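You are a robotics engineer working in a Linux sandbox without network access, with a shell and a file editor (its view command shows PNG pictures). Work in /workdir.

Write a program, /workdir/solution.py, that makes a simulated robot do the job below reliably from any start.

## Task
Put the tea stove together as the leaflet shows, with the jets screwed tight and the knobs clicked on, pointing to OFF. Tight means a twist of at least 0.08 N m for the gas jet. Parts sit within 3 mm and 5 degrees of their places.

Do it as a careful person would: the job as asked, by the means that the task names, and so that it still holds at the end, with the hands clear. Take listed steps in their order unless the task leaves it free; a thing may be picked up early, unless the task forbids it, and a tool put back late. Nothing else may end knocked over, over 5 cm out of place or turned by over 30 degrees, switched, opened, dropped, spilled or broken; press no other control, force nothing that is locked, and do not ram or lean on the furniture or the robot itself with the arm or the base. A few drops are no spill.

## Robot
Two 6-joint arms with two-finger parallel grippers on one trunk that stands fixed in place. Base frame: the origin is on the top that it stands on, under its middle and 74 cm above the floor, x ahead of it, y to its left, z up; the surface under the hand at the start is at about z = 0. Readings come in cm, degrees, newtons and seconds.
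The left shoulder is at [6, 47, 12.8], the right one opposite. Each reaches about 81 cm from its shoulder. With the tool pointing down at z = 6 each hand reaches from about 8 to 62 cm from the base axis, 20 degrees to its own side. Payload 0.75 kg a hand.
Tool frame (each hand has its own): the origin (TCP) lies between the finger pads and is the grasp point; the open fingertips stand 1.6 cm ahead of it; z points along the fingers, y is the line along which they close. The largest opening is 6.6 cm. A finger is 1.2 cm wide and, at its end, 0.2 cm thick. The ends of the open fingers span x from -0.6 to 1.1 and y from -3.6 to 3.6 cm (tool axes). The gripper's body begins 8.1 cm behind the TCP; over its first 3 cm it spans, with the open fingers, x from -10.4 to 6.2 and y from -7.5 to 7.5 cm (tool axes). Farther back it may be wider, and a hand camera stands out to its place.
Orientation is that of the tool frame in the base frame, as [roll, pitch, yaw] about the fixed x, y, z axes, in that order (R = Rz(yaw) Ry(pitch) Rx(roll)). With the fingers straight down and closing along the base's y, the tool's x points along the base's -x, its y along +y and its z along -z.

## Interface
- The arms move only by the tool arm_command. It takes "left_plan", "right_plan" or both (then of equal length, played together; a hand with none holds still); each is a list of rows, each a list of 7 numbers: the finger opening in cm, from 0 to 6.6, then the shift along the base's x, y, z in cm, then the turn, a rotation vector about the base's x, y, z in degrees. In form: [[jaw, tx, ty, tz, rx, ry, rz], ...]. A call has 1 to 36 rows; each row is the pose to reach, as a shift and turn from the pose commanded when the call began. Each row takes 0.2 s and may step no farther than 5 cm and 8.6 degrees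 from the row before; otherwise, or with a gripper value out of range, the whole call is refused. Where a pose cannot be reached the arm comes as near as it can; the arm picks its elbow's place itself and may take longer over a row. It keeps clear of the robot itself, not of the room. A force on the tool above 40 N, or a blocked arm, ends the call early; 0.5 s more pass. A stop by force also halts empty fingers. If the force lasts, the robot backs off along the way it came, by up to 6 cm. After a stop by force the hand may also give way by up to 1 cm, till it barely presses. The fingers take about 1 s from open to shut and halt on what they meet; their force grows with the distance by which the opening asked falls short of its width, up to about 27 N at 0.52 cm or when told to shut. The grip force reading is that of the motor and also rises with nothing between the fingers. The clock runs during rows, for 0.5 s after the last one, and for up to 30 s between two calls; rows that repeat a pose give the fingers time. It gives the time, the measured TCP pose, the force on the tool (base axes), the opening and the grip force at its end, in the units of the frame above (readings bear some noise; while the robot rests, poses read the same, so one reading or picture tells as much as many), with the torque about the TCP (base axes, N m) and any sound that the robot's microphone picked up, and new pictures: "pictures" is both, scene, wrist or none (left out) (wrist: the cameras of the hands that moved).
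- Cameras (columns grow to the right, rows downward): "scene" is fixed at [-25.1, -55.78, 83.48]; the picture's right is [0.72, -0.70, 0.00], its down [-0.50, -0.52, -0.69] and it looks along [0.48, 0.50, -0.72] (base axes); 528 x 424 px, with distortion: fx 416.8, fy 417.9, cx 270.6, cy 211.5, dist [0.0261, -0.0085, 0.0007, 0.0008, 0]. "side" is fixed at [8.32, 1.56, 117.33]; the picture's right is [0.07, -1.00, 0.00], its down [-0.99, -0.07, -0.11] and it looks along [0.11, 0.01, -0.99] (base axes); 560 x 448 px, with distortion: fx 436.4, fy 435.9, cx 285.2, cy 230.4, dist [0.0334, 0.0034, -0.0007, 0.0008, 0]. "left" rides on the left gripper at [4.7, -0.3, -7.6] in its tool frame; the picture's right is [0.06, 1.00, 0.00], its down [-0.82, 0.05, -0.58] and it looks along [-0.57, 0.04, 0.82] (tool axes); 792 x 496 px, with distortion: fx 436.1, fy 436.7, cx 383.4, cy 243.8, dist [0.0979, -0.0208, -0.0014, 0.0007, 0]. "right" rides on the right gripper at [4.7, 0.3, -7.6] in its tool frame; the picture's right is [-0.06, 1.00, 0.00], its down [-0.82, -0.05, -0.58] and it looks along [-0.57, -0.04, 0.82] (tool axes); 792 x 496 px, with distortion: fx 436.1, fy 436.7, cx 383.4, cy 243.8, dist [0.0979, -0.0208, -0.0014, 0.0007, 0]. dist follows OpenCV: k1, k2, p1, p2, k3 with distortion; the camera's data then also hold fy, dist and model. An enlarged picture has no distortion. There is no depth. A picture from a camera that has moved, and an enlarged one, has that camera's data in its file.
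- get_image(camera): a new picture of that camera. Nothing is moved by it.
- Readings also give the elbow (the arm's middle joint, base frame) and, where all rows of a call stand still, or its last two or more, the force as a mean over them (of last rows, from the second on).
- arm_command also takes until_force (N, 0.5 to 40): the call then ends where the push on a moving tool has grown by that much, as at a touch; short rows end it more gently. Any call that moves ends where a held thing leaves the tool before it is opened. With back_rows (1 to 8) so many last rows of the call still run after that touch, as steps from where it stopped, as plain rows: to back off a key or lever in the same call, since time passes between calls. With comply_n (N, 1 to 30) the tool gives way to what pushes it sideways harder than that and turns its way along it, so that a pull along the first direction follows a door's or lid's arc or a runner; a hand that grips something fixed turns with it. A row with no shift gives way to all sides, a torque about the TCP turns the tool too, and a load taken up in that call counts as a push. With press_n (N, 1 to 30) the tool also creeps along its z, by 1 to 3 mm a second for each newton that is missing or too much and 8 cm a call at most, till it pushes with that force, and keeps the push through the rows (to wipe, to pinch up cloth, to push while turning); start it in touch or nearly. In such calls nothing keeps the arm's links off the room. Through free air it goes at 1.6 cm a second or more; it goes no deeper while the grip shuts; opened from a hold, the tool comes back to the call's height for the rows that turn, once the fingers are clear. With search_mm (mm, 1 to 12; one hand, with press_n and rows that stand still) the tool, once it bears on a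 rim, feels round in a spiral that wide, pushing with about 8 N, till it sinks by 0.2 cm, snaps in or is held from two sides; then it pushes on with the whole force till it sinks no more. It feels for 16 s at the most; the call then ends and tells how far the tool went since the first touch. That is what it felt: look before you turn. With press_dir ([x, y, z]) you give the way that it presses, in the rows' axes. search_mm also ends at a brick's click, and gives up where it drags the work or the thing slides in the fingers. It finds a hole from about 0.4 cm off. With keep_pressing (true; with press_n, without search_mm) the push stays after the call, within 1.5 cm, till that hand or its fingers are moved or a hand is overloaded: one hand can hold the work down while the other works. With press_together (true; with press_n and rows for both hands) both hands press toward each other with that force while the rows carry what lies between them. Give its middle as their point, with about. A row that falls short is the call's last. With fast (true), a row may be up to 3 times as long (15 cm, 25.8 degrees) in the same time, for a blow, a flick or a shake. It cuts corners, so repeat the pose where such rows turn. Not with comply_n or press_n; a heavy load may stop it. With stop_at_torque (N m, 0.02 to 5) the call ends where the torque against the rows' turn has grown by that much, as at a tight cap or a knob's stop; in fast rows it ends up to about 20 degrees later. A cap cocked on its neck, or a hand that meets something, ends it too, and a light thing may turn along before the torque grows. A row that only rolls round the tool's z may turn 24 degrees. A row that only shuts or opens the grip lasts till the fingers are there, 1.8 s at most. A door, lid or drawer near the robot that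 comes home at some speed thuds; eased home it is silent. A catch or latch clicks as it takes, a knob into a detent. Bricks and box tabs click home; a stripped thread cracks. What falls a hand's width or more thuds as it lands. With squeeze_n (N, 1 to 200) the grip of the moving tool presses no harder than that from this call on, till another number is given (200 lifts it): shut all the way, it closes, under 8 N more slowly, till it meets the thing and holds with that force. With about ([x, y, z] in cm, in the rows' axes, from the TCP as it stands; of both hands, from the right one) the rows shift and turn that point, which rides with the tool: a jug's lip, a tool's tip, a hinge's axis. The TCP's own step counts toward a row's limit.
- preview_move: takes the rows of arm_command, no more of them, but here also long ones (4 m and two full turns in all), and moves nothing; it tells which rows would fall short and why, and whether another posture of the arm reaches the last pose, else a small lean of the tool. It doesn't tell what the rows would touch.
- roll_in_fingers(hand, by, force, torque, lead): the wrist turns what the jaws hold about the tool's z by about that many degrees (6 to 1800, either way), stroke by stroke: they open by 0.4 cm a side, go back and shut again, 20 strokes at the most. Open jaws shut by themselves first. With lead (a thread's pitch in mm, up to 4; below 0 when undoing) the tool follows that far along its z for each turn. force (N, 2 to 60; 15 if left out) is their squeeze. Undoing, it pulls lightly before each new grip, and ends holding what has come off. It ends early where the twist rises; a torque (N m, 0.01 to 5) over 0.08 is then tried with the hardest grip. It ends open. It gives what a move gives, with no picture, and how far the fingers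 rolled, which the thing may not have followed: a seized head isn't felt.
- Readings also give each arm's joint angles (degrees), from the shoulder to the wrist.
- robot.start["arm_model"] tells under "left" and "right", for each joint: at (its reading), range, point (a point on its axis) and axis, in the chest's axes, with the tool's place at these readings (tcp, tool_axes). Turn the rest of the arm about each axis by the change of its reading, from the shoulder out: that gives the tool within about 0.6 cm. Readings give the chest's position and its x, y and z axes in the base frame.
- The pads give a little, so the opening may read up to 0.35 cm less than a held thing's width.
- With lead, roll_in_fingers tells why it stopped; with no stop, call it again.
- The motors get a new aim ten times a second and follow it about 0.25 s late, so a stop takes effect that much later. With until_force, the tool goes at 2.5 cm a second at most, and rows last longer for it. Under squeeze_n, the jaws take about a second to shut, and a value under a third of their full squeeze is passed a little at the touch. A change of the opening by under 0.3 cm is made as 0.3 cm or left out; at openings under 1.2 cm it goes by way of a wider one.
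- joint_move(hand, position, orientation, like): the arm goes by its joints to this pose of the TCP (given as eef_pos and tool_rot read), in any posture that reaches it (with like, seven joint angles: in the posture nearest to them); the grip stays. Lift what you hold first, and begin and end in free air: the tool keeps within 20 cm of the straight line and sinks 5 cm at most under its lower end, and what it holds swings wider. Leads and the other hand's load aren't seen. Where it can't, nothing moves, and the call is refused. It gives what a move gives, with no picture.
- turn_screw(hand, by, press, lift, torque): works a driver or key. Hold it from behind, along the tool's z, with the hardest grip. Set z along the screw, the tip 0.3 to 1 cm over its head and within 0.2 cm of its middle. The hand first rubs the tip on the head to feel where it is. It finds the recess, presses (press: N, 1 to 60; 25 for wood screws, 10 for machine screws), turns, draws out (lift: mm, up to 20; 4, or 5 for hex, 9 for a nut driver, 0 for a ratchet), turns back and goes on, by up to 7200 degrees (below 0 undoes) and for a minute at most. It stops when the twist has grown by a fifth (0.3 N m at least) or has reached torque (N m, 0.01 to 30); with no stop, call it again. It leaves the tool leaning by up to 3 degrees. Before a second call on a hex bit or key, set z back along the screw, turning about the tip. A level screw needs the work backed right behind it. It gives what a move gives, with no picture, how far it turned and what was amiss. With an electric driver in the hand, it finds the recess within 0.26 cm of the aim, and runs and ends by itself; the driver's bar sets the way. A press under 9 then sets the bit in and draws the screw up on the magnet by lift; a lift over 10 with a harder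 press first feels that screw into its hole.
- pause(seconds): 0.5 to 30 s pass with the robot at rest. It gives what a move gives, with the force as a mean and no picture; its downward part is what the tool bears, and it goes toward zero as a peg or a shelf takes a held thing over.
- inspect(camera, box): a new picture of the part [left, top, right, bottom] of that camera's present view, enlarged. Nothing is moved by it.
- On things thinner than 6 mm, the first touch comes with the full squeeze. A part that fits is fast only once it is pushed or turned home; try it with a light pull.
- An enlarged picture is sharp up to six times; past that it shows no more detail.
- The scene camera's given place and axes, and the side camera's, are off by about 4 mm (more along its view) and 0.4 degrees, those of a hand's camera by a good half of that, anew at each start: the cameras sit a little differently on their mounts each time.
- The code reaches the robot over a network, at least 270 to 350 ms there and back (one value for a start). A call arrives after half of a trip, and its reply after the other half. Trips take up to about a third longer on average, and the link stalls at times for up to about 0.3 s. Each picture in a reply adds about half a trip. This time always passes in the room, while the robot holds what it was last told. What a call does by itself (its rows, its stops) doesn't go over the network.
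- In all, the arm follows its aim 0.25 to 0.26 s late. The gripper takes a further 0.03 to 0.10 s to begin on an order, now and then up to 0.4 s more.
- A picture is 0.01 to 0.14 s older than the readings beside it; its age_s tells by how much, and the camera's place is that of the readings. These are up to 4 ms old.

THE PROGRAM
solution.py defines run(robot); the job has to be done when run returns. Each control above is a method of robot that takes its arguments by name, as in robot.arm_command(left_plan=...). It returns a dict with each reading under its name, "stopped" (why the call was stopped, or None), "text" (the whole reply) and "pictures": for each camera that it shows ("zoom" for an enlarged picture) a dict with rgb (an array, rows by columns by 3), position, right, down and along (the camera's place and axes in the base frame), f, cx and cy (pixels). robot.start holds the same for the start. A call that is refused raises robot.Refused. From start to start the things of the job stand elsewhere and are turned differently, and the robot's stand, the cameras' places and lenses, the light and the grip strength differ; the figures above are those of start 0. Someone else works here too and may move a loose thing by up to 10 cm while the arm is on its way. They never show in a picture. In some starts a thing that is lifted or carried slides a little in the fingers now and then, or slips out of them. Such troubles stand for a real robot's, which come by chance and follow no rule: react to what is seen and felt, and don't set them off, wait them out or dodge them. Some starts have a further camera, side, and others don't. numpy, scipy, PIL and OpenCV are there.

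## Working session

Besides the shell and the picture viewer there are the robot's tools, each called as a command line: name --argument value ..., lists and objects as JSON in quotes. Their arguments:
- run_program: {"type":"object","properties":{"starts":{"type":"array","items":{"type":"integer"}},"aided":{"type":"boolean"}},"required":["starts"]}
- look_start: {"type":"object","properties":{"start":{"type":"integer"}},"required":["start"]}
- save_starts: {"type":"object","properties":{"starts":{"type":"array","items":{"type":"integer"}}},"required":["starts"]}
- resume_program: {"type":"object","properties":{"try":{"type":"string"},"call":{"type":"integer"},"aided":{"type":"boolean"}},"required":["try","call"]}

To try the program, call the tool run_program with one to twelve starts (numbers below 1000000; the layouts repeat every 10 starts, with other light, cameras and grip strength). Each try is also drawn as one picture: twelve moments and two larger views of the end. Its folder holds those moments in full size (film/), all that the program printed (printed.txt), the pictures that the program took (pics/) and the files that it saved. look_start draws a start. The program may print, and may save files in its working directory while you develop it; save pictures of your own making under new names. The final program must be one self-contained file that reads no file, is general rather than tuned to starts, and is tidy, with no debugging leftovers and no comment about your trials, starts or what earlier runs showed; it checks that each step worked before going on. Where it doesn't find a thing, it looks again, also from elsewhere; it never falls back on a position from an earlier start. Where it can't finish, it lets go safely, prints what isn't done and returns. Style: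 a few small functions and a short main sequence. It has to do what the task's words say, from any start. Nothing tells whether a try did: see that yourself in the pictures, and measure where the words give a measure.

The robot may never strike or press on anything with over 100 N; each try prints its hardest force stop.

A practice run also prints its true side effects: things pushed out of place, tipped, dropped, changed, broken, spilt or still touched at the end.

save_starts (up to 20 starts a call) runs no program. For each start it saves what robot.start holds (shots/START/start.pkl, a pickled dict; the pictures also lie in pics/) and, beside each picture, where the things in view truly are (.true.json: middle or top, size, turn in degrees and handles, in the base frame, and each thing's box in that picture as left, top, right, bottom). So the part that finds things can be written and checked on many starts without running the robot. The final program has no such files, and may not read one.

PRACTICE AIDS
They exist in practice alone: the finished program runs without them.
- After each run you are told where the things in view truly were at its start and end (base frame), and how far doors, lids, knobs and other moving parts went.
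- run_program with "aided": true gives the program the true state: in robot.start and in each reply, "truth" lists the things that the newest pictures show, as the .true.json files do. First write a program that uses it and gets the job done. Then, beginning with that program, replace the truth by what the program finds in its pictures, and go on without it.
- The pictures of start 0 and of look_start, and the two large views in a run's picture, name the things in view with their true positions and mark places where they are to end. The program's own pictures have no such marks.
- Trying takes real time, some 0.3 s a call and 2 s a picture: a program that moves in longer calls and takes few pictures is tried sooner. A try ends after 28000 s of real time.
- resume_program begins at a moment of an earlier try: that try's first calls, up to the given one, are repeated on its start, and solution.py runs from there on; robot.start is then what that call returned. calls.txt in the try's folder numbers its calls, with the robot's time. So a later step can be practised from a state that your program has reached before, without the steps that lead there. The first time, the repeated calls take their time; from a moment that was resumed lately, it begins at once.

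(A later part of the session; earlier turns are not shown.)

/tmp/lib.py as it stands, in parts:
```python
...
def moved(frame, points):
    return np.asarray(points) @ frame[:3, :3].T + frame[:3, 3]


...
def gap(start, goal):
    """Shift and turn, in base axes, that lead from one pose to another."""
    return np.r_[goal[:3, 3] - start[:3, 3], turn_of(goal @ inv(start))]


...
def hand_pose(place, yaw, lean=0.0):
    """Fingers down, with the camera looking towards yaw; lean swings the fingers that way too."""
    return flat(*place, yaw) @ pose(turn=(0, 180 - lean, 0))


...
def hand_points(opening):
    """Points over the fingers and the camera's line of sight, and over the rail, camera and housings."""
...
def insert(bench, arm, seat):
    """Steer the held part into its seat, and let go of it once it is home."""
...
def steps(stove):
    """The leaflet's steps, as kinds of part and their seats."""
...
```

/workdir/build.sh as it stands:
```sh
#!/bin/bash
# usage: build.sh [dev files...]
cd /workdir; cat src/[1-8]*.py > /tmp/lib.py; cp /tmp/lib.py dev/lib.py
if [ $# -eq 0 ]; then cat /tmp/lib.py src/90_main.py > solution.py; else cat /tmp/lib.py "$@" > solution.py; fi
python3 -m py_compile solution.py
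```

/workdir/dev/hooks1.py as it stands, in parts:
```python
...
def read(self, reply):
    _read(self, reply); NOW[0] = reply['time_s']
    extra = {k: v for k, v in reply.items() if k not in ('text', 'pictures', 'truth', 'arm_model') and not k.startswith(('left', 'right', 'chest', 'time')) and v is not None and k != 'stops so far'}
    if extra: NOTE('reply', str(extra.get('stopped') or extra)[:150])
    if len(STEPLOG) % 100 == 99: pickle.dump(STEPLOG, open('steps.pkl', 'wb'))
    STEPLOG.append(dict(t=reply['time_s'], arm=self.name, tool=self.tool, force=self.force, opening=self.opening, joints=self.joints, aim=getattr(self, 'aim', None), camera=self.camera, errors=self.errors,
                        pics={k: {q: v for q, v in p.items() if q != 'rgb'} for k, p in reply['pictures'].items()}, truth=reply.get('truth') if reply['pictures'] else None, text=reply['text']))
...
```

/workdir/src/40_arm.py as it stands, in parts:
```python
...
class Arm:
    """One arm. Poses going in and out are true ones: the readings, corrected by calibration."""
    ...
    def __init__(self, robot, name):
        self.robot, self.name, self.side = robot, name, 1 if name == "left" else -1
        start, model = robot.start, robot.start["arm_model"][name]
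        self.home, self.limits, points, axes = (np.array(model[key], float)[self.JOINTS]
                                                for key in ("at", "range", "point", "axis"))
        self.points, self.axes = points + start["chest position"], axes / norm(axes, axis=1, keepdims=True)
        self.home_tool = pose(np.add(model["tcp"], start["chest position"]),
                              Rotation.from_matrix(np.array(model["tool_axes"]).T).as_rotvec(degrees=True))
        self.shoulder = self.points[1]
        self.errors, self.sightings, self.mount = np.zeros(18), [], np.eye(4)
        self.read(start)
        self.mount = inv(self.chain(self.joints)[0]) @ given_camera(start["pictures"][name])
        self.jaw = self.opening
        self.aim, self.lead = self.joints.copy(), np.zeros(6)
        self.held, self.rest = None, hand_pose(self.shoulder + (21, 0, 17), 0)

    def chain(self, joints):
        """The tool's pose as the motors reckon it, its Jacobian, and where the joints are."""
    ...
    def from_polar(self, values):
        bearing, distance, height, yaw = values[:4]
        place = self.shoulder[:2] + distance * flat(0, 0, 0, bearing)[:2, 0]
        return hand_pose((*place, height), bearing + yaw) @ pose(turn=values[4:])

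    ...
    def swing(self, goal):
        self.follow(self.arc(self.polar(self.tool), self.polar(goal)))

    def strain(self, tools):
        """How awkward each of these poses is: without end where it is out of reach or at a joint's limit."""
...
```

```bash
cd /workdir; cat src/60_bench.py
```

```text
# ---------------------------------------------------------------- the bench

class Bench:
    """The arms, and what is known of the table: the stove, the loose parts and the seated ones."""

    def __init__(self, arms, stove):
        self.arms, self.stove, self.loose, self.seated = arms, stove, [], []

    def note(self, view):
        """Take in the loose parts that a view shows. Of two in one place, the better seen one stays."""
        view = view.without([(STOVE_BODY, self.stove)] + [(part.kind.shape, part.pose) for part in self.seated])
        for new in spot_parts(view, KINDS):
            rivals = [old for old in self.loose if norm(old.middle - new.middle) < 2.2]
            least = .8 if new.middle[0] > self.stove[0, 3] + 19 else .6  # the leaflet shows pictures of parts
            if new.quality > max([least] + [old.quality for old in rivals]) and new.middle[0] < self.stove[0, 3] + 27:
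                self.loose = [old for old in self.loose if old not in rivals] + [new]


class Room:
    """Tells how far points are from the things on the table, each taken as a set of upright columns."""

    CELL, CORNER = .3, np.array([-20, -80])

    def __init__(self, bench, but=None):
        x, y = np.float32(np.mgrid[:360, :534] * self.CELL + self.CORNER[:, None, None])
        columns = [(0, 0, 6, 5.3), (-1, 0, 99, 3.4)]
        for arm in bench.arms:
            columns += [(*arm.shoulder[:2], 3, 11.5), (*arm.shoulder[:2], 17, 7)]
        for part in bench.loose + bench.seated:
            if part is not but:
                columns += [(*moved(part.pose, (u, v, top))[:2], moved(part.pose, (u, v, top))[2] + radius * np.sin(np.radians(tilt_of(part.pose))), radius)
                            for u, v, top, radius in part.kind.bulk]
        local = abs(moved(inv(bench.stove), np.dstack([x, y, 0 * x])))
        self.levels = {TOP + .1: np.float32(np.maximum(local[..., 0] - 10.2, local[..., 1] - 17.1))}
        for u, v, top, radius in columns:
            level = np.ceil(top * 2 - .3) / 2
            self.levels[level] = np.minimum(self.levels.get(level, 99), np.hypot(x - float(u), y - float(v)) - radius)
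        self.middle = bench.stove[1, 3]
        self.leaflet = max([bench.stove[0, 3] + 19] + [part.middle[0] + 2.5 for part in bench.loose
                                                       if abs(part.middle[1] - self.middle) < 20])

    def clearance(self, frames, points):
        """The least distance to anything, for each pose of a set of points."""
        x, y, z = np.float32(np.moveaxis(frames[:, :3, :3] @ points.T + frames[:, :3, 3:], 1, 0))
        cells = tuple(np.clip((values - start) / self.CELL + .5, 0, last).astype(int)
                      for values, start, last in zip((x, y), self.CORNER, (359, 533)))
        least = np.minimum(70 - abs(y), np.maximum(self.leaflet + .3 * z - x, abs(y - self.middle) - 36))
        for top, distances in self.levels.items():
            least = np.minimum(least, np.maximum(distances[cells], z - top))
        return least.min(axis=1)


def effort(arm, room, tools, opening, lift=3):
    """How awkward it is for an arm to come down to each of these poses."""
    cost = np.full(tools.shape[:-2], np.inf)
    able = (abs(tools[..., 2, 1]) < .12) & (tools[..., 2, 2] < -.62)
    low, above, high = (arm.strain(raised(tools[able], height)) for height in (0, lift, 3 * lift))
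    cost[able] = np.maximum(low, above) + np.minimum(high, 6) / 2
    able = np.isfinite(cost)
    fingertips, body = (room.clearance(tools[able], points) for points in hand_points(opening))
    cost[able] += (4 * (1 - tools[able][:, 2, 2] ** 2) + 15 * np.exp(-3 * fingertips)
                   + np.where(body > .2, 80 * np.exp(-1.6 * body), np.inf))
    return cost


def free_places(room, kind):
    """Poses on the table in which a part could be set down for a new grip."""
    spots = np.array([flat(x, y) for x in range(13, 54, 4) for y in range(-44, 45, 4)])
    rests = [flat(0, 0, 0, yaw) for yaw in range(0, 360 // kind.turns, 45)]
    if kind is JET:
        rests += [lying(0, 0, yaw) for yaw in range(0, 360, 45)]
    places = (spots[:, None] @ rests).reshape(-1, 4, 4)
    return places[room.clearance(places, np.vstack([kind.points[::5], (0, 0, 0)])) > 1.8]


def plan(bench, part, seat):
    """The first move on the easiest way of a part to its seat: the arm, its grasp, and where the part goes."""
    kind, room = part.kind, Room(bench, part)
    places = np.array([part.pose, seat, *free_places(room, kind)])
    holds = kind.spins @ np.array(kind.seating + kind.carrying)[:, None]
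    costs = np.array([[effort(arm, room, places[:, None] @ hold, kind.opening(hold[0])) for hold in holds]
                      for arm in bench.arms]).swapaxes(1, 2)
    costs[:, 1] = [seat_effort(arm, room, kind, seat, holds) for arm in bench.arms]
    costs[:, 1, len(kind.seating):] = np.inf
    best = costs.min(axis=3)
    to_go = np.where(np.arange(len(places)) == 1, 0, np.inf)
    for _ in range(3):
        onward = (best + to_go[:, None]).min(axis=1)
        to_go[2:] = np.minimum(to_go, (best + onward[:, None]).min(axis=(0, 2)) + 5)[2:]
    total = best[:, :1] + best + to_go[:, None] + .03 * norm(places[:, :3, 3] - part.middle, axis=1)[:, None]
    arm, place, grasp = np.unravel_index(total.argmin(), total.shape)
    if not np.isfinite(total.min()):
        raise Trouble(f"the {kind.name} is out of reach")
    return bench.arms[arm], holds[grasp, costs[arm, 0, grasp].argmin()], seat if place == 1 else places[place]


def seat_effort(arm, room, kind, seat, holds):
    """The effort of each hold for putting a part into its seat, where only the fingers come close to things."""
    if kind is PAN:
        return np.maximum(*(effort(arm, room, seat @ flat(-back, 0) @ holds, kind.opening()) for back in (1, kind.entry + 1)))
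    return effort(arm, room, raised(seat @ holds, 1), kind.opening(), 2)


def travel(bench, arm, goal):
    """Rise as far as needed, go across, if need be by way of the middle of the arm's range, and come down."""
    for other in bench.arms:
        if other is not arm and apart(other.tool, other.rest) > 5 and goal is not arm.rest:
            travel(bench, other, other.rest)
    room, points = Room(bench), np.vstack(hand_points(max(arm.jaw, arm.opening)))
    if arm.held:
        points = np.vstack([points, moved(arm.held.pose, arm.held.kind.points[::5])])
    start, end = arm.polar(arm.tool), arm.polar(goal)
    inward = [np.r_[np.clip(values[0] * -arm.side, -10, 60) * -arm.side, np.clip(values[1], 30, 42), values[2:]]
              for values in (start, end)]
    options = []
    for stops in ([start, end], [start, *inward, end]):
        for height in np.arange(min(start[2], end[2]), 36, 1.5):
            lifted = [np.r_[stop[:2], max(stop[2], height), stop[3:]] for stop in stops]
            options.append((height + 3 * len(stops), lifted))
    best, path = np.inf, None
    for cost, stops in sorted(options, key=lambda option: option[0]):
        if cost < best:
            tools = np.array([tool for a, b in zip(stops, stops[1:]) for tool in arm.arc(a, b)])
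            cost += 25 * max(0, 2.2 - room.clearance(tools, points).min()) + 40 * np.isinf(arm.strain(tools)).mean() ** .3
            if cost < best:
                best, path = cost, tools
    if path[0, 2, 3] > arm.tool[2, 3] + 1:
        arm.line(raised(arm.tool, path[0, 2, 3] - arm.tool[2, 3]))
    arm.follow(path)
    arm.line(goal)


def look_at(bench, target, distance, arm=None):
    """A view of a point from the easiest place at that distance."""
    arm = arm or min(bench.arms, key=lambda arm: norm(arm.shoulder - target))
    room = Room(bench)
    tools = np.array([arm.aimed(target, yaw, lean, distance) for yaw in range(-120, 121, 20) for lean in range(-45, 31, 15)])
    sight = moved(arm.mount, np.linspace((0, 0, 0), np.array([0, -.22, 1]) * (distance - 3.5), 20))
    cost = (effort(arm, room, tools, 6.6, 0) + 6 * np.exp(-room.clearance(tools, sight))
            + 6 * (1 + (tools @ arm.mount)[:, 2, 2]) + 9 * np.exp(-room.clearance(tools, hand_points(6.6)[0]) / 2))
    arm.jaw = 6.6
    travel(bench, arm, tools[cost.argmin()])
    return arm.look()


def survey(bench):
    """Look all over the table."""
    for arm in bench.arms:
        for x, y in ((24, 52), (42, 52), (52, 32), (52, 10), (34, 30), (15, 27), (17, 5)):
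            bench.note(look_at(bench, np.array([x, y * arm.side, 0.]), 34, arm))
```

```bash
cd /workdir; cat src/70_skills.py; cat dev/hooks1.py; cat dev/last.py; cat dev/x3.py; cat nn.sh states.sh
```

```text
# ---------------------------------------------------------------- handling parts

TWIST = .11  # N m, for the jets


def locate(bench, kind, seat):
    """The loose part of a kind that is nearest to a seat, as seen just now."""
    for attempt in range(5):
        known = [part for part in bench.loose if part.kind is kind]
        if not known:
            survey(bench)
            continue
        old = min(known, key=lambda part: abs(part.middle[1] - 3 * seat[1, 3] + 2 * bench.stove[1, 3]) - 60 * part.quality)
        old.quality = 0
        for distance in (20 + 1.5 * kind.bulk[0][3], 36):
            bench.note(look_at(bench, old.middle, distance))
            fresh = [part for part in bench.loose if part.kind is kind and part not in known]
            if fresh:
                break
        bench.loose = [part for part in bench.loose if part is not old]
        if fresh and distance < 36:
            return min(fresh, key=lambda part: norm(part.middle - old.middle))
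    raise Trouble(f"no {kind.name} was found")


def pick(bench, arm, part, grasp):
    """Take a part from where it rests."""
    kind = part.kind
    arm.jaw = kind.opening(grasp)
    travel(bench, arm, raised(part.pose @ grasp, 3.2))
    view = arm.look()
    guess = slid(view, kind.shape, part.pose, 45)[1]
    fit = fit_resting(view, kind, guess, (14, 9, 5, 3, 2))
    NOTE("pick", view, [(kind.shape, fit.pose)], fit, gap(part.pose, fit.pose))
    if fit.quality < .55:
        raise Trouble(f"the {kind.name} is not where it was")
    part.pose = fit.pose
    goal = part.pose @ grasp
    arm.settle(raised(goal, 2.2))
    if arm.advance(goal) > .4:
        raise Trouble(f"the fingers met something on the way to the {kind.name}")
    arm.grip(0)
    NOTE("gripped", arm.opening, gap(arm.tool, goal))
    if not -.5 < arm.opening - kind.span(grasp) < .25:
        raise Trouble(f"the fingers missed the {kind.name}")
    bench.loose.remove(part)
    arm.held = Part(kind, inv(arm.tool) @ part.pose)
    arm.line(raised(arm.tool, 2), .5)


def measure_held(arm, view):
    """Find how the held part sits in the fingers."""
    shape, pads = arm.held.kind.shape, arm.tool @ pose((.3, 0, 1))
    guess = arm.tool @ arm.held.pose
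    fit = Fit(view, shape, guess, (.4, .2, .4, 2, 5, 4), (14, 9, 5, 3, 2), pads)
    if fit.quality < .7:
        guesses = [slid(view, shape, pads @ pose(turn=(0, turn, 0)) @ inv(pads) @ guess, 60)[1] for turn in range(-24, 25, 8)]
        fit = max([fit] + [Fit(view, shape, guess, (.6, .2, .6, 2, 8, 5), (20, 14, 9, 5, 3, 2), pads) for guess in guesses],
                  key=lambda fit: fit.quality)
    NOTE("held", view, [(shape, fit.pose)], fit, gap(arm.held.pose, inv(arm.tool) @ fit.pose))
    if fit.quality > .45:
        arm.held.pose = inv(arm.tool) @ fit.pose


def seat_in_view(bench, arm, view, seat, hiding):
    """Where a seat lies, as the stove shows in this view."""
    view = view.without(hiding + [(part.kind.shape, part.pose) for part in bench.seated], 6)
    fit = sight_stove(arm, view, bench.stove, .8)
    NOTE("stove", view, [(STOVE, fit.pose)], fit, gap(seat, fit.pose @ inv(bench.stove) @ seat))
    return fit.pose @ inv(bench.stove) @ seat if fit.quality > .5 else seat


def release(bench, arm):
    """Open the fingers and lift them clear; tell what they held."""
    part, arm.held = arm.held and Part(arm.held.kind, arm.tool @ arm.held.pose), None
    bench.loose += [part] if part else []
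    arm.grip(min(arm.opening + 1.5, 6.6))
    arm.line(raised(arm.tool, 3.5), .6)
    return part


def set_down(bench, arm, place):
    """Put the held part on the table."""
    kind = arm.held.kind
    tools = place @ kind.spins @ inv(arm.held.pose)
    place = place @ kind.spins[effort(arm, Room(bench), tools, arm.opening + 1.5).argmin()]
    travel(bench, arm, raised(place @ inv(arm.held.pose), 3))
    measure_held(arm, arm.look())
    goal = place @ inv(arm.held.pose)
    arm.settle(raised(goal, 1.5))
    left = arm.advance(goal, force=4, snug=.3, beyond=.5)
    NOTE("set down", left)
    return release(bench, arm)


def insert(bench, arm, seat):
    """Steer the held part into its seat, and let go of it once it is home."""
    kind = arm.held.kind
    way = seat[:3, 0] if kind is PAN else DOWN
    seat = seat @ kind.spins[seat_effort(arm, Room(bench), kind, seat, kind.spins @ inv(arm.held.pose)).argmin()]
    start = kind.entry + .9
    travel(bench, arm, raised(shifted(seat, -way * start), 3) @ inv(arm.held.pose))
    for _ in range(4):
        for above in (1.2, 0):
            view = arm.look()
            measure_held(arm, view)
            goal = seat_in_view(bench, arm, view, seat, [(kind.shape, arm.tool @ arm.held.pose)]) @ inv(arm.held.pose)
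            arm.settle(raised(shifted(goal, -way * start), above))
        if bring_home(arm, goal, way):
            return release(bench, arm)
        arm.line(shifted(arm.tool, way * (gap(arm.tool, goal)[:3] @ way - start)), .4)
        arm.line(raised(shifted(goal, -way * start), 1.5), .6)
    raise Trouble(f"the {kind.name} does not go into its seat")


def bring_home(arm, goal, way):
    """Screw on, click on, slide in or lower the held part, as its kind needs; tell whether it got there."""
    kind = arm.held.kind
    if kind is JET:
        return arm.advance(goal, way, 4, kind.entry - .15, 1) < .5 and screw_in(arm)
    if kind is KNOB:
        return arm.advance(goal, way, 31, kind.entry - .15, 1) < .35
    if kind is PAN:
        return arm.advance(goal, way, 7, .4, 1) < .4
    if arm.advance(raised(goal, .1), way, 7) > .2:
        return False
    arm.settle(raised(goal, .08))
    NOTE("lowered", gap(arm.tool, goal))
    return True


def screw_in(arm):
    """Turn the held jet in strokes of the wrist; tell whether it stood firm, and again in a fresh grip."""
    start, total, was_firm = arm.tool, 0, False
    for _ in range(9):
        before = arm.joints[5]
        firm = arm.twist(TWIST)
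        total += before - arm.joints[5]
        NOTE("stroke", before - arm.joints[5], firm, arm.tool[:3, 3], arm.opening)
        if was_firm and firm and before - arm.joints[5] < 30:
            return True
        was_firm = firm
        arm.grip(2.8)
        arm.roll(min(155, arm.joints[5] + (90 if firm else 360)), 22)
        arm.settle(raised(start @ flat(0, 0, 0, heading((inv(start) @ arm.tool)[:, 0])), -min(total / 5000, .2)), .1)
        arm.grip(0)
        if arm.opening < 1:
            raise Trouble("the gas jet came off its stud")
    return False


def is_seated(bench, arm, part, seat):
    """Look whether a part that was just let go sits in its seat."""
    kind = part.kind
    shape, target = (kind.shape[1:], moved(seat, (-1, 0, 2))) if kind is PAN else (kind.shape, part.middle)
    view = look_at(bench, target, 15 + 1.5 * kind.bulk[0][3], arm)
    fit = Fit(view, shape, part.pose, (.4, .4, .3, 4, 4, 6), (14, 9, 5, 3, 2), flat(*target))
    off = inv(seat_in_view(bench, arm, view, seat, [(shape, fit.pose)])) @ fit.pose
    NOTE("check", view, [(shape, fit.pose)], fit, np.r_[off[:3, 3], turn_of(off)])
    part.pose = fit.pose
    return True


def free_hand(bench, arm):
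    """After trouble, let go safely: what is still held goes on the table, what is lost is noted for a search."""
    if arm.held and arm.opening > .3:
        places = free_places(Room(bench), arm.held.kind)
        costs = effort(arm, Room(bench), places @ inv(arm.held.pose), arm.opening + 1.5)
        return set_down(bench, arm, places[costs.argmin()])
    if arm.held:
        arm.held = Part(arm.held.kind, inv(arm.tool) @ flat(*arm.tool[:2, 3]))
    release(bench, arm)


def install(bench, kind, seat):
    """Bring a part of a kind into its seat, by way of the table where it needs a new grip."""
    part = None
    for _ in range(12):
        part = part or locate(bench, kind, seat)
        arm, grasp, place = plan(bench, part, seat)
        NOTE("plan", kind.name, arm.name, part.middle, arm.polar(part.pose @ grasp), "seat" if place is seat else place[:3, 3])
        try:
            pick(bench, arm, part, grasp)
            part = insert(bench, arm, seat) if place is seat else set_down(bench, arm, place)
            if place is seat and is_seated(bench, arm, part, seat):
                bench.loose.remove(part)
                bench.seated.append(Part(kind, seat))
                return
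        except Trouble as trouble:
            print(f"Trying again, as {trouble}.")
            NOTE("RETRY", trouble)
            free_hand(bench, arm)
            part = None
    raise Trouble(f"the {kind.name} did not go into its seat")


def steps(stove):
    """The leaflet's steps, as kinds of part and their seats."""
    for kinds, spots, height, yaw in ((JET, BURNERS, PLATE, 0), (CUP, BURNERS, PLATE, 0), (CROWNS, BURNERS, 7.72, 0),
                                      (CAPS, BURNERS, 9.12, 0), (SUPPORT, BURNERS, TOP, 45), (KNOB, SPINDLES, TOP + .1, 0)):
        for size, spot in spots.items():
            yield kinds[size] if isinstance(kinds, dict) else kinds, stove @ flat(*spot, height, yaw)
    yield PAN, stove @ flat(-10, 0, .3)


def get_ready(robot):
    """Find the stove, calibrate both arms on it, and find the parts."""
    arms = [Arm(robot, name) for name in ("left", "right")]
    for arm in arms:
        arm.swing(raised(arm.tool, max(0, 24 - arm.tool[2, 3])))
        arm.swing(arm.rest)
    views = [View(robot.get_image(camera=name)["pictures"][name]) for name in ("side", "scene") if name in robot.start["pictures"]]
    fit = max(map(find_stove, views), key=lambda fit: fit.quality)
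    bench = Bench(arms, flat(*fit.pose[:2, 3], 0, heading(fit.pose[:, 0])))
    for arm in arms:
        calibrate(arm, bench.stove)
        travel(bench, arm, arm.rest)
    survey(bench)
    return bench


import pickle, glob, os, time
np.set_printoptions(precision=2, suppress=True, linewidth=220)
NOTES = [0]; STEPLOG = []; NOW = [0]
def draw(view, items):
    im = np.clip(view.rgb[:, :, ::-1], 0, 255).astype(np.uint8).copy()
    for c in cv2.findContours(view.hidden, cv2.RETR_LIST, cv2.CHAIN_APPROX_SIMPLE)[0]:
        cv2.polylines(im, [c], True, (255, 200, 0), 1)
    for shape, frame in items:
        rim, px, n, con, _ = view.edge_points(shape, frame)
        if not len(rim): continue
        e, w = view.nearest_edges(px, n, con, 2)
        for p, ee, ww in zip(px, e, w):
            cv2.circle(im, (int(p[0] * 16), int(p[1] * 16)), 20, (0, 255, 0) if ww > .4 and norm(ee - p) < 1.5 else (255, 0, 255), -1, cv2.LINE_AA, 4)
    return im
def NOTE(tag, *args):
    out = []
    if args and isinstance(args[0], View):
        NOTES[0] += 1
        cv2.imwrite('n%03d_%s.jpg' % (NOTES[0], tag.replace(' ', '_')), draw(args[0], args[1])); out.append('#%d' % NOTES[0]); args = args[2:]
    for a in args:
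        out.append('q%.2f n%d s%.2f' % (a.quality, a.count, getattr(a, 'share', 0)) if isinstance(a, Fit) else '%.2f' % a if isinstance(a, float) else str(a))
    print('%6.1f' % NOW[0], tag, *out, file=LOGFILE, flush=True)
LOGFILE = open('notes.txt', 'w')
_read = Arm.read
def read(self, reply):
    _read(self, reply); NOW[0] = reply['time_s']
    extra = {k: v for k, v in reply.items() if k not in ('text', 'pictures', 'truth', 'arm_model') and not k.startswith(('left', 'right', 'chest', 'time')) and v is not None and k != 'stops so far'}
    if extra: NOTE('reply', str(extra.get('stopped') or extra)[:150])
    if len(STEPLOG) % 100 == 99: pickle.dump(STEPLOG, open('steps.pkl', 'wb'))
    STEPLOG.append(dict(t=reply['time_s'], arm=self.name, tool=self.tool, force=self.force, opening=self.opening, joints=self.joints, aim=getattr(self, 'aim', None), camera=self.camera, errors=self.errors,
                        pics={k: {q: v for q, v in p.items() if q != 'rgb'} for k, p in reply['pictures'].items()}, truth=reply.get('truth') if reply['pictures'] else None, text=reply['text']))
Arm.read = read
_advance = Arm.advance
def advance(self, goal, *a, **k):
    n = len(STEPLOG); left = _advance(self, goal, *a, **k)
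    way = a[0] if a else DOWN
    NOTE('  adv', gap(self.tool, goal), ' '.join('%.2f:%.0f' % (gap(s['tool'], goal)[:3] @ way, -s['force'] @ way) for s in STEPLOG[n:]))
    return left
Arm.advance = advance
_note = Bench.note
def note(self, view):
    before = list(self.loose); t = time.process_time(); _note(self, view)
    new = [p for p in self.loose if p not in before]
    NOTE('seen', view, [(p.kind.shape, p.pose) for p in new], '%.1fs' % (time.process_time() - t), '; '.join('%s %.1f,%.1f,%.1f q%.2f' % (p.kind.name, *p.middle, p.quality) for p in new))
Bench.note = note
def save_state(bench, k):
    arms = [{a: v for a, v in arm.__dict__.items() if a not in ('robot', 'reply', 'held')} for arm in bench.arms]
    parts = lambda ps: [(p.kind.name, p.pose, p.quality) for p in ps]
    pickle.dump(dict(arms=arms, stove=bench.stove, loose=parts(bench.loose), seated=parts(bench.seated), k=k, t=NOW[0]), open('state_%.1f.pkl' % NOW[0], 'wb'))
    NOTE('STATE', k)
def load_state(robot, path):
    D = pickle.load(open(path, 'rb')); arms = []
    for d in D['arms']:
        arm = Arm.__new__(Arm); arm.__dict__.update(d); arm.robot = robot; arm.held = None
        if robot is not None: arm.read(robot.start)
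        arms.append(arm)
    bench = Bench(arms, D['stove']); kinds = {k.name: k for k in KINDS}
    bench.loose, bench.seated = ([Part(kinds[n], p, q) for n, p, q in D[w]] for w in ('loose', 'seated'))
    bench.loose = [p for p in bench.loose if p.quality > .6]
    return bench, D['k']
def find_state(robot):
    now = robot.start['time_s']; best = []
    for f in glob.glob('/workdir/runs/*/state_*.pkl'):
        if abs(float(os.path.basename(f)[6:-4]) - now) < 60:
            D = pickle.load(open(f, 'rb'))
            best.append((round(sum(abs(np.array(robot.start[d['name'] + '_joint angles'])[Arm.JOINTS] - d['joints']).sum() for d in D['arms']) / 3), abs(D['t'] - now), f))
    print('state', min(best)); return min(best)[2]
def run(robot):
    t0 = time.time()
    try:
        if robot.start['time_s'] > 1:
            bench, first = load_state(robot, find_state(robot))
        else:
            bench, first = get_ready(robot), 0
        for k, (kind, seat) in list(enumerate(steps(bench.stove)))[first:LAST]:
            save_state(bench, k)
            try: install(bench, kind, seat)
            except Trouble as e:
                print('TROUBLE', k, e); NOTE('TROUBLE', k, e)
                for arm in bench.arms:
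                    if arm.held: release(bench, arm)
        save_state(bench, LAST)
        for arm in bench.arms: travel(bench, arm, arm.rest)
    except Trouble as e:
        print('TROUBLE', e); NOTE('TROUBLE', e)
    finally:
        print('real %.0fs, cpu %.0fs, sim %.0fs, calls %d' % (time.time() - t0, time.process_time(), NOW[0], len(STEPLOG)))
        pickle.dump(STEPLOG, open('steps.pkl', 'wb'))
LAST = 13
def sync(arm):
    T = arm.chain(arm.aim)[0]; t = NOW[0]
    q = np.insert(arm.aim, 2, 0)
    r = arm.robot.joint_move(hand=arm.name, position=T[:3, 3].tolist(), orientation=Rotation.from_matrix(T[:3, :3]).as_euler('xyz', degrees=True).tolist(), like=q.tolist())
    arm.read(r); NOTE('SYNC', NOW[0] - t, 'lag', arm.aim - arm.joints, [l for l in r['text'].split('\n') if not l.startswith(('left', 'right', 'chest', 'time'))])
def sweep(bench, arm, goal):
    arm.settle(goal); start = arm.tool
    for q6 in (0, -50, -100, -150, 0, 50, 100, 150):
        arm.roll(q6, 12); view = arm.look(); fit = sight_stove(arm, view, bench.stove, .9)
        true = bench.stove @ inv(fit.pose) @ arm.tool
        NOTE('q6 %4d' % q6, 'read', arm.tool[:3, 3] - start[:3, 3], 'true-read', gap(arm.tool, true), fit, 'lag', arm.aim - arm.joints, arm.force.round())
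    arm.roll(0, 12)
def run(robot):
    try:
        bench, first = load_state(robot, find_state(robot))
        for arm, spot, lean in ((bench.arms[1], 'large', 4), (bench.arms[1], 'small', 0)):
            p = moved(bench.stove, (*BURNERS[spot], 9.5)); goal = hand_pose(p, heading(p - arm.shoulder), lean)
            NOTE('ARM', arm.name, arm.polar(goal), arm.errors)
            arm.jaw = 6.6; travel(bench, arm, goal); sweep(bench, arm, goal)
            if spot == 'large':
                sync(arm); sweep(bench, arm, goal)
    finally:
        pickle.dump(STEPLOG, open('steps.pkl', 'wb'))
#!/bin/bash
# nn.sh run from-state to-state [max lines]
sed -n "/STATE $2\$/,/STATE $3\$/p" runs/$1/notes.txt | grep -v -E " (seen|stove) " | cut -c1-${5:-190} | head -${4:-40}
#!/bin/bash
# list the checkpoints of a run with their call numbers
grep STATE runs/$1*/notes.txt | while read t s k; do echo "state $k t=$t call $(grep " $t s" runs/$1*/calls.txt | tail -1 | cut -d' ' -f1)"; done
```

```bash
cd /workdir; python3 - <<'E'
import pickle,glob,collections,re
seen=collections.Counter(); ex={}
for f in sorted(glob.glob('runs/02[0-6]*/steps.pkl')):
    try: S=pickle.load(open(f,'rb'))
    except Exception as e: print(f,e); continue
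    for s in S:
        for l in s['text'].split('\n'):
            if l.startswith(('left_','right_','chest','time')): continue
            k=re.sub(r'[-\d.]+','#',l)[:150]
            seen[k]+=1; ex[k]=l
for k,n in seen.most_common(40): print(n, ex[k][:330])
E
tail -3 runs/024_start1/printed.txt; for r in runs/025*; do tail -2 $r/printed.txt | cut -c1-200; done
```

```text
6021 right joints allow a turn about the tool's z of: [170.0, -170.0]
5649 stops so far: 2, the hardest at 58 N
3515 left joints allow a turn about the tool's z of: [170.0, -170.0]
45 left hand out of reach, approached as far as the arm can: row 1 (row 1: the arm would meet the robot's body; short by 0.4 cm and 0.0 degrees)
18 stopped in row 1 (right hand): the force on the tool passed its limit at 43 N (the readings are from after the stop); the commanded pose is now the measured one
10 stopped in row 3 (left hand): the torque grew by the amount asked; the commanded pose is now the measured one
8 heard: snap
7 stopped in row 5 (right hand): the torque grew by the amount asked; the commanded pose is now the measured one
2 stopped in row 4 (left hand): the held thing left the tool; the commanded pose is now the measured one
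2 stopped in row 1 (left hand): the force on the tool passed its limit at 44 N (the readings are from after the stop); the commanded pose is now the measured one
1 stopped in row 1 (left hand): the arm was blocked; the commanded pose is now the measured one
1 stopped in row 3 (right hand): the held thing left the tool; the commanded pose is now the measured one
state (56, 2.5, '/workdir/runs/020_start1/state_830.4.pkl')
real 716s, cpu 28s, sim 1640s, calls 581
TROUBLE a move of the left arm was refused: 6.61 is not a number from 0 to 6.6
real 0s, cpu 0s, sim 0s, calls 2
TROUBLE 1 no gas jet was found
real 1791s, cpu 158s, sim 2295s, calls 1294
TROUBLE a move of the left arm was refused: 6.61 is not a number from 0 to 6.6
real 0s, cpu 0s, sim 0s, calls 2
TROUBLE 11 the gas knob did not go into its seat
real 3905s, cpu 216s, sim 4549s, calls 2896
TROUBLE 12 no spill pan was found
real 4143s, cpu 453s, sim 5035s, calls 2959
TROUBLE 12 no spill pan was found
real 1739s, cpu 129s, sim 2221s, calls 1328
```

```bash
cd /workdir; cp -r src src_v2; sed -i 's/self.jaw = self.opening$/self.jaw = min(self.opening, 6.6)/' src/40_arm.py
cat > dev/x4.py <<'E'
def sync(arm):
    T = arm.chain(arm.aim)[0]
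    arm.read(arm.robot.joint_move(hand=arm.name, position=T[:3, 3].tolist(), orientation=Rotation.from_matrix(T[:3, :3]).as_euler('xyz', degrees=True).tolist(), like=np.insert(arm.aim, 2, 0).tolist()))
def run(robot):
    arm = Arm(robot, 'left'); sync(arm); arm.swing(arm.rest)
    out = []; t0 = time.time()
    for bearing in (-10, -80):
      for z in (.5,):
        for lean in (-42, -20, 0, 24, 46):
            for yaw in (-150, -120, -90, -60, -30, 0, 30, 60, 90, 120, 150):
                rs = np.arange(34, 7.9, -1.0)
                tools = [arm.from_polar(np.r_[bearing, r, z, yaw, 0, -lean, 0]) for r in rs]
                start = arm.chain(arm.aim)[0]
                mid = arm.from_polar(np.r_[bearing / 2, 30, 10, yaw / 2, 0, -lean / 2, 0])
                rows = [[6.6, *map(float, gap(start, T))] for T in [mid] + tools]
                try: r = robot.preview_move(left_plan=rows)
                except robot.Refused as e: r = {'text': 'REFUSED %s' % e}
                out.append((bearing, z, lean, yaw, rs, arm.strain(np.array(tools)), r['text']))
                if len(out) in (1, 28): print({k: str(v)[:600] for k, v in r.items()})
            pickle.dump(out, open('probe.pkl', 'wb'))
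    print(time.time() - t0)
E
./build.sh dev/hooks1.py dev/x4.py
```

```text
(no output)
```

run_program --starts '[0]'

```text
start 0: the program ran to its end; ended at 38 s after 112 calls; force stops 0; side effects: none; picture: runs/027_start0/film.png
truly, at the start (base frame, cm): pan support middle [35.1, 32.7, 3.3], turned -142.0 degrees; mixer cup middle [9.7, 23.4, 1.5], turned 100.0 degrees; large flame crown middle [6.3, -32.3, 1.0], turned 170.0 degrees; large burner cap middle [22.5, 50.7, 0.9], turned 11.0 degrees; pan support middle [47.0, -26.6, 3.3], turned 16.0 degrees; mixer cup middle [26.1, -33.1, 1.5], turned 5.0 degrees; small flame crown middle [8.3, 12.4, 1.0], turned -176.0 degrees; small burner cap middle [24.5, -24.2, 0.9], turned -174.0 degrees; spill pan middle [14.3, -3.7, 1.3], turned -106.0 degrees; gas jet middle [15.0, 6.9, 0.8], turned 169.0 degrees; gas knob middle [28.8, 19.2, 1.3], turned 160.0 degrees; gas jet middle [33.1, -32.5, 0.8], turned -31.0 degrees; gas knob middle [10.7, -15.4, 1.3], turned -150.0 degrees
truly, at the end (base frame, cm): pan support middle [35.1, 32.7, 3.3], turned -142.0 degrees; mixer cup middle [9.7, 23.4, 1.5], turned 100.0 degrees; large flame crown middle [6.3, -32.3, 1.0], turned 170.0 degrees; large burner cap middle [22.5, 50.7, 0.9], turned 11.0 degrees; pan support middle [47.0, -26.6, 3.3], turned 16.0 degrees; mixer cup middle [26.1, -33.1, 1.5], turned 5.0 degrees; small flame crown middle [8.3, 12.4, 1.0], turned -176.0 degrees; small burner cap middle [24.5, -24.2, 0.9], turned -174.0 degrees; spill pan middle [14.3, -3.7, 1.3], turned -106.0 degrees; gas jet middle [15.0, 6.9, 0.8], turned 169.0 degrees; gas knob middle [28.8, 19.2, 1.3], turned 160.0 degrees; gas jet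 middle [33.1, -32.5, 0.8], turned -31.0 degrees; gas knob middle [10.7, -15.4, 1.3], turned -150.0 degrees
{'stopped': 'None', 'text': "left hand would fall short: row 12, 13, 14, 15, 16, 17, 18, 19, 20, 21, 22, 23, 24, 25, 26, 27, 28 (row 12: the arm would meet the robot's body; short by 1.0 cm and 0.0 degrees; no clear posture reaches the last pose from here)", 'left hand would fall short': "row 12, 13, 14, 15, 16, 17, 18, 19, 20, 21, 22, 23, 24, 25, 26, 27, 28 (row 12: the arm would meet the robot's body; short by 1.0 cm and 0.0 degrees; no clear posture reaches the last pose from here)", 'pictures': '{}'}
{'stopped': 'None', 'text': "left hand would fall short: row 20, 21, 22, 23, 24, 25, 26, 27, 28 (row 20: the arm would meet the robot's body; short by 0.9 cm and 0.0 degrees; no clear posture reaches the last pose from here)", 'left hand would fall short': "row 20, 21, 22, 23, 24, 25, 26, 27, 28 (row 20: the arm would meet the robot's body; short by 0.9 cm and 0.0 degrees; no clear posture reaches the last pose from here)", 'pictures': '{}'}
38.96240830421448
```

```bash
cd /workdir; python3 - <<'E'
import pickle,re,numpy as np
O=pickle.load(open('runs/027_start0/probe.pkl','rb'))
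last=None
for b,z,lean,yaw,rs,st,text in O:
    m=re.search(r'short: row ([\d, ]+)\(row \d+: ([^;]*)',text)
    if m:
        rows=[int(x) for x in m.group(1).split(',')]
        rows=[r for r in rows if r>1]
        lim=rs[rows[0]-2] if rows else 0; why=m.group(2)[:1]+m.group(2)[-4:]
    else: lim,why=0,text[:7]
    mine=rs[np.isinf(st).argmax()] if np.isinf(st).any() else 0
    if (b,lean)!=last: print('\nb',b,'lean',lean,end=': '); last=(b,lean)
    print('%d:%d/%d%s'%(yaw,lim,mine,'' if why=='tbody' else '('+why+')'),end=' ')
E
```

```text
b -10 lean -42: -150:24/34 -120:21/12 -90:18/0 -60:15/0 -30:12/0 0:10/0 30:12/0 60:14/0 90:17/0 120:20/12 150:24/34 
b -10 lean -20: -150:23/18 -120:19/14 -90:18/11 -60:16/8 -30:14/0 0:11/0 30:13/0 60:16/8 90:17/11 120:19/14 150:23/18 
b -10 lean 0: -150:15/12 -120:17/12 -90:18/12 -60:18/12 -30:16/13 0:16/13 30:16/13 60:17/12 90:18/12 120:18/12 150:16/12 
b -10 lean 24: -150:13/34 -120:15/0 -90:17/10 -60:19/14 -30:19/19 0:20/21 30:18/19 60:20/14 90:18/10 120:16/0 150:13/34 
b -10 lean 46: -150:12/34 -120:14/21 -90:17/15 -60:20/13 -30:22/34 0:21/34 30:22/34 60:21/13 90:18/15 120:15/21 150:12/34 
b -80 lean -42: -150:34/34(jder)) -120:34/12(jder)) -90:17/0 -60:34/0 -30:34/0 0:10/0 30:12/0 60:14/0 90:17/0 120:20/12 150:24/34 
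b -80 lean -20: -150:34/18(jder)) -120:34/14(jder)) -90:18/11 -60:16/8 -30:14/0 0:11/0 30:13/0 60:15/8 90:17/11 120:18/14 150:23/18 
b -80 lean 0: -150:34/12(jder)) -120:34/12(jder)) -90:18/12 -60:17/12 -30:15/12 0:16/12 30:16/12 60:17/12 90:17/12 120:17/12 150:15/12 
b -80 lean 24: -150:34/34(jder)) -120:34/0(jder)) -90:17/10 -60:18/14 -30:18/19 0:19/21 30:18/19 60:19/14 90:18/10 120:15/0 150:13/34 
b -80 lean 46: -150:34/34(jder)) -120:34/21(jder)) -90:17/15 -60:20/13 -30:22/34 0:34/34(tture) 30:22/34 60:20/13 90:17/15 120:14/21 150:12/34 
```

```bash
cd /workdir/dev; cat > q1.py <<'E'
from lib import *
import pickle,re
O=pickle.load(open('../runs/027_start0/probe.pkl','rb'))
body=np.vstack(hand_points(6.6)); D=[]
for b,z,lean,yaw,rs,st,text in O:
    if b!=-10: continue
    m=re.search(r'short: row ([\d, ]+)\(row \d+: ([^;]*)',text)
    rows=[int(x) for x in m.group(1).split(',') if int(x)>1]; lim=rs[rows[0]-2]
    R=np.arange(34,5,-.25)
    P=np.array([moved(hand_pose((r,0,z),yaw,lean),body) for r in R])
    D.append((lean,yaw,lim+.5,R,P))
def limits(cols,margin=.2):
    out=[]
    for lean,yaw,lim,R,P in D:
        c=np.min([np.maximum(np.hypot(P[...,0],P[...,1])-r,P[...,2]-h) for h,r in cols],axis=(0,2))
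        out.append(R[(c<margin).argmax()]-lim)
    return np.array(out)
np.set_printoptions(precision=1,suppress=True,linewidth=200)
print(limits([(3,11.5),(17,7)]).reshape(5,-1))
for h in (7,8,9,10,11,12):
  for r in (10,10.5,11,11.5):
    e=limits([(3,11.5),(17,7),(h,r)]); print(h,r,e.min(),e.mean().round(1),e.max())
print(limits([(9,11),(17,7)]).reshape(5,-1))
E
python3 q1.py
```

```text
[[ 0.8 -1.2 -0.2  0.   2.2  2.5  2.2  1.   0.8 -0.2  0.8]
 [-4.8 -1.5 -2.  -0.2 -0.2  1.   0.8 -0.2 -1.  -1.5 -4.8]
 [ 1.8 -0.8 -2.  -1.8 -1.5 -3.2 -1.5 -0.8 -2.  -1.8  0.8]
 [ 0.5  0.5 -1.  -1.5 -2.5 -4.  -1.5 -2.5 -2.  -0.5  0.5]
 [ 1.8  1.   0.8  0.  -2.2  2.8 -2.2 -1.  -0.2  0.   1.8]]
7 10 -2.5 -0.1 2.75
7 10.5 -2.0 0.1 2.75
7 11 -1.5 0.5 2.75
7 11.5 -1.0 0.9 2.75
8 10 -1.75 -0.0 2.75
8 10.5 -1.25 0.2 2.75
8 11 -0.75 0.6 2.75
8 11.5 -0.25 1.0 2.75
9 10 -1.75 0.1 2.75
9 10.5 -1.25 0.4 3.0
9 11 -0.75 0.7 3.5
9 11.5 -0.25 1.1 4.0
10 10 -1.5 0.2 4.25
10 10.5 -1.25 0.5 4.75
10 11 -0.75 0.9 5.25
10 11.5 -0.25 1.3 5.75
11 10 -1.5 0.3 4.25
11 10.5 -1.25 0.5 4.75
11 11 -0.75 0.9 5.25
11 11.5 -0.25 1.4 5.75
12 10 -1.5 0.3 4.25
12 10.5 -1.25 0.5 4.75
12 11 -0.75 0.9 5.25
12 11.5 -0.25 1.4 5.75
[[ 0.8 -0.8  0.   0.5  1.8  2.   1.8  1.5  1.   0.2  0.8]
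 [ 0.2  0.5  0.2  1.  -0.8  2.   0.2  1.   1.2  0.5  0.2]
 [ 1.8  1.   0.   0.   0.2  0.8  0.2  1.   0.   0.   0.8]
 [ 0.   1.5  1.2  0.5 -0.5 -0.2  0.5 -0.5  0.2  0.5  0. ]
 [ 1.2  1.   1.   0.2  1.5  3.5  1.5 -0.8  0.   0.   1.2]]
```

```bash
cd /workdir; python3 - <<'E'
import pickle,glob,numpy as np
np.set_printoptions(precision=1,suppress=True)
for f in sorted(glob.glob('runs/0[12]*/steps.pkl')):
    try: S=pickle.load(open(f,'rb'))
    except Exception as e: continue
    for i,s in enumerate(S):
        if 'left the tool' in s['text'] or (i and S[i-1]['arm']==s['arm'] and S[i-1]['opening']>.5 and s['opening']<.2 and np.linalg.norm(s['tool'][:3,3]-S[i-1]['tool'][:3,3])>.3):
            print(f, 'left' if 'left the' in s['text'] else 'silent')
            for r in S[max(0,i-4):i+1]: print('   ',r['t'],r['arm'],r['tool'][:3,3],r['opening'])
E
grep -h -E "RETRY|TROUBLE" runs/025_start1[2456]/notes.txt | cut -c1-120 | head -60
```

```text
runs/020_start1/steps.pkl left
    910.8 left [ 13.1 -12.5   2.3] 6.59
    912.4 left [ 13.  -12.6   2.3] 5.66
    914.2 left [ 13.1 -12.4   3.4] 5.66
    915.7 left [ 13.1 -12.5   6.6] 5.7
    917.0 left [ 13.3 -12.6   7.1] 0.0
runs/025_start15/steps.pkl left
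    3346.9 right [17.3 -7.8  2.4] 5.78
    3347.9 right [17.2 -7.8  2.2] 5.78
    3349.7 right [17.2 -7.7  2.2] 4.16
    3351.3 right [17.1 -7.8  4.1] 4.16
    3353.5 right [17.1 -7.6  7.5] 0.0
runs/025_start15/steps.pkl left
    3452.7 left [49.2 26.5  7. ] 2.21
    3453.8 left [49.4 26.4  6.8] 2.21
    3455.4 left [49.4 26.5  6.8] 0.76
    3457.3 left [49.4 26.5  8.1] 0.76
    3459.2 left [49.7 26.4 13.3] 0.0
 758.2 RETRY the gas jet came off its stud
1286.2 TROUBLE 1 no gas jet was found
 694.4 RETRY the right arm stopped:  1 (right hand): the force on the tool passed its limit at 40 N 
1189.1 TROUBLE 1 no gas jet was found
1719.6 RETRY the small burner cap does not go into its seat
1850.9 RETRY the small burner cap does not go into its seat
1974.6 RETRY the small burner cap does not go into its seat
2101.4 RETRY the small burner cap does not go into its seat
2231.2 RETRY the small burner cap does not go into its seat
2350.6 RETRY the small burner cap does not go into its seat
2485.4 RETRY the small burner cap does not go into its seat
2524.4 RETRY the small burner cap is not where it was
2636.7 RETRY the small burner cap does not go into its seat
2781.6 RETRY the small burner cap does not go into its seat
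2903.5 RETRY the small burner cap does not go into its seat
3039.3 RETRY the small burner cap does not go into its seat
3067.2 TROUBLE 7 the small burner cap did not go into its seat
3496.4 RETRY the right arm stopped:  1 (right hand): the force on the tool passed its limit at 41 N 
3579.5 RETRY the right arm stopped:  1 (right hand): the force on the tool passed its limit at 42 N 
3664.6 RETRY the right arm stopped:  1 (right hand): the force on the tool passed its limit at 40 N 
3744.8 RETRY the right arm stopped:  1 (right hand): the force on the tool passed its limit at 40 N 
3825.3 RETRY the right arm stopped:  1 (right hand): the force on the tool passed its limit at 40 N 
3912.3 RETRY the right arm stopped:  1 (right hand): the force on the tool passed its limit at 40 N 
4001.6 RETRY the right arm stopped:  1 (right hand): the force on the tool passed its limit at 40 N 
4091.1 RETRY the right arm stopped:  1 (right hand): the force on the tool passed its limit at 41 N 
4168.1 RETRY the right arm stopped:  1 (right hand): the force on the tool passed its limit at 43 N 
4248.4 RETRY the right arm stopped:  1 (right hand): the force on the tool passed its limit at 40 N 
4329.3 RETRY the right arm stopped:  1 (right hand): the force on the tool passed its limit at 40 N 
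4408.4 RETRY the right arm stopped:  1 (right hand): the force on the tool passed its limit at 42 N 
4434.5 TROUBLE 11 the gas knob did not go into its seat
 441.0 RETRY the gas jet came off its stud
 550.8 RETRY the fingers met something on the way to the gas jet
 738.5 RETRY the gas jet came off its stud
 741.2 TROUBLE 0 the right arm stopped:  2 (right hand): the force on the tool passed its limit at 43 N 
1197.4 RETRY the gas jet came off its stud
1669.5 TROUBLE 1 no gas jet was found
1737.6 RETRY the left arm stopped:  1 (left hand): the arm was blocked
2216.3 TROUBLE 3 no mixer cup was found
2418.6 RETRY the right arm stopped:  1 (right hand): the force on the tool passed its limit at 40 N 
2466.5 RETRY the right arm stopped:  1 (right hand): the force on the tool passed its limit at 40 N 
2516.2 RETRY the right arm stopped:  1 (right hand): the force on the tool passed its limit at 41 N 
2774.9 RETRY the large burner cap does not go into its seat
3021.1 RETRY the small burner cap does not go into its seat
3167.8 RETRY the small burner cap does not go into its seat
3302.3 RETRY the small burner cap does not go into its seat
3353.5 RETRY the right arm stopped:  3 (right hand): the held thing left the tool
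3459.2 RETRY the left arm stopped:  4 (left hand): the held thing left the tool
3647.4 RETRY the pan support does not go into its seat
3793.8 RETRY the pan support does not go into its seat
4597.6 TROUBLE 11 no gas knob was found
4680.0 RETRY the right arm stopped:  1 (right hand): the force on the tool passed its limit at 43 N 
4841.1 RETRY the spill pan does not go into its seat
5028.6 TROUBLE 12 no spill pan was found
1244.6 RETRY the fingers met something on the way to the large burner cap
1280.7 RETRY the left arm stopped:  2 (left hand): the force on the tool passed its limit at 58 N 
1737.9 RETRY the left arm stopped:  1 (left hand): the force on the tool passed its limit at 44 N 
2210.9 TROUBLE 12 no spill pan was found
```

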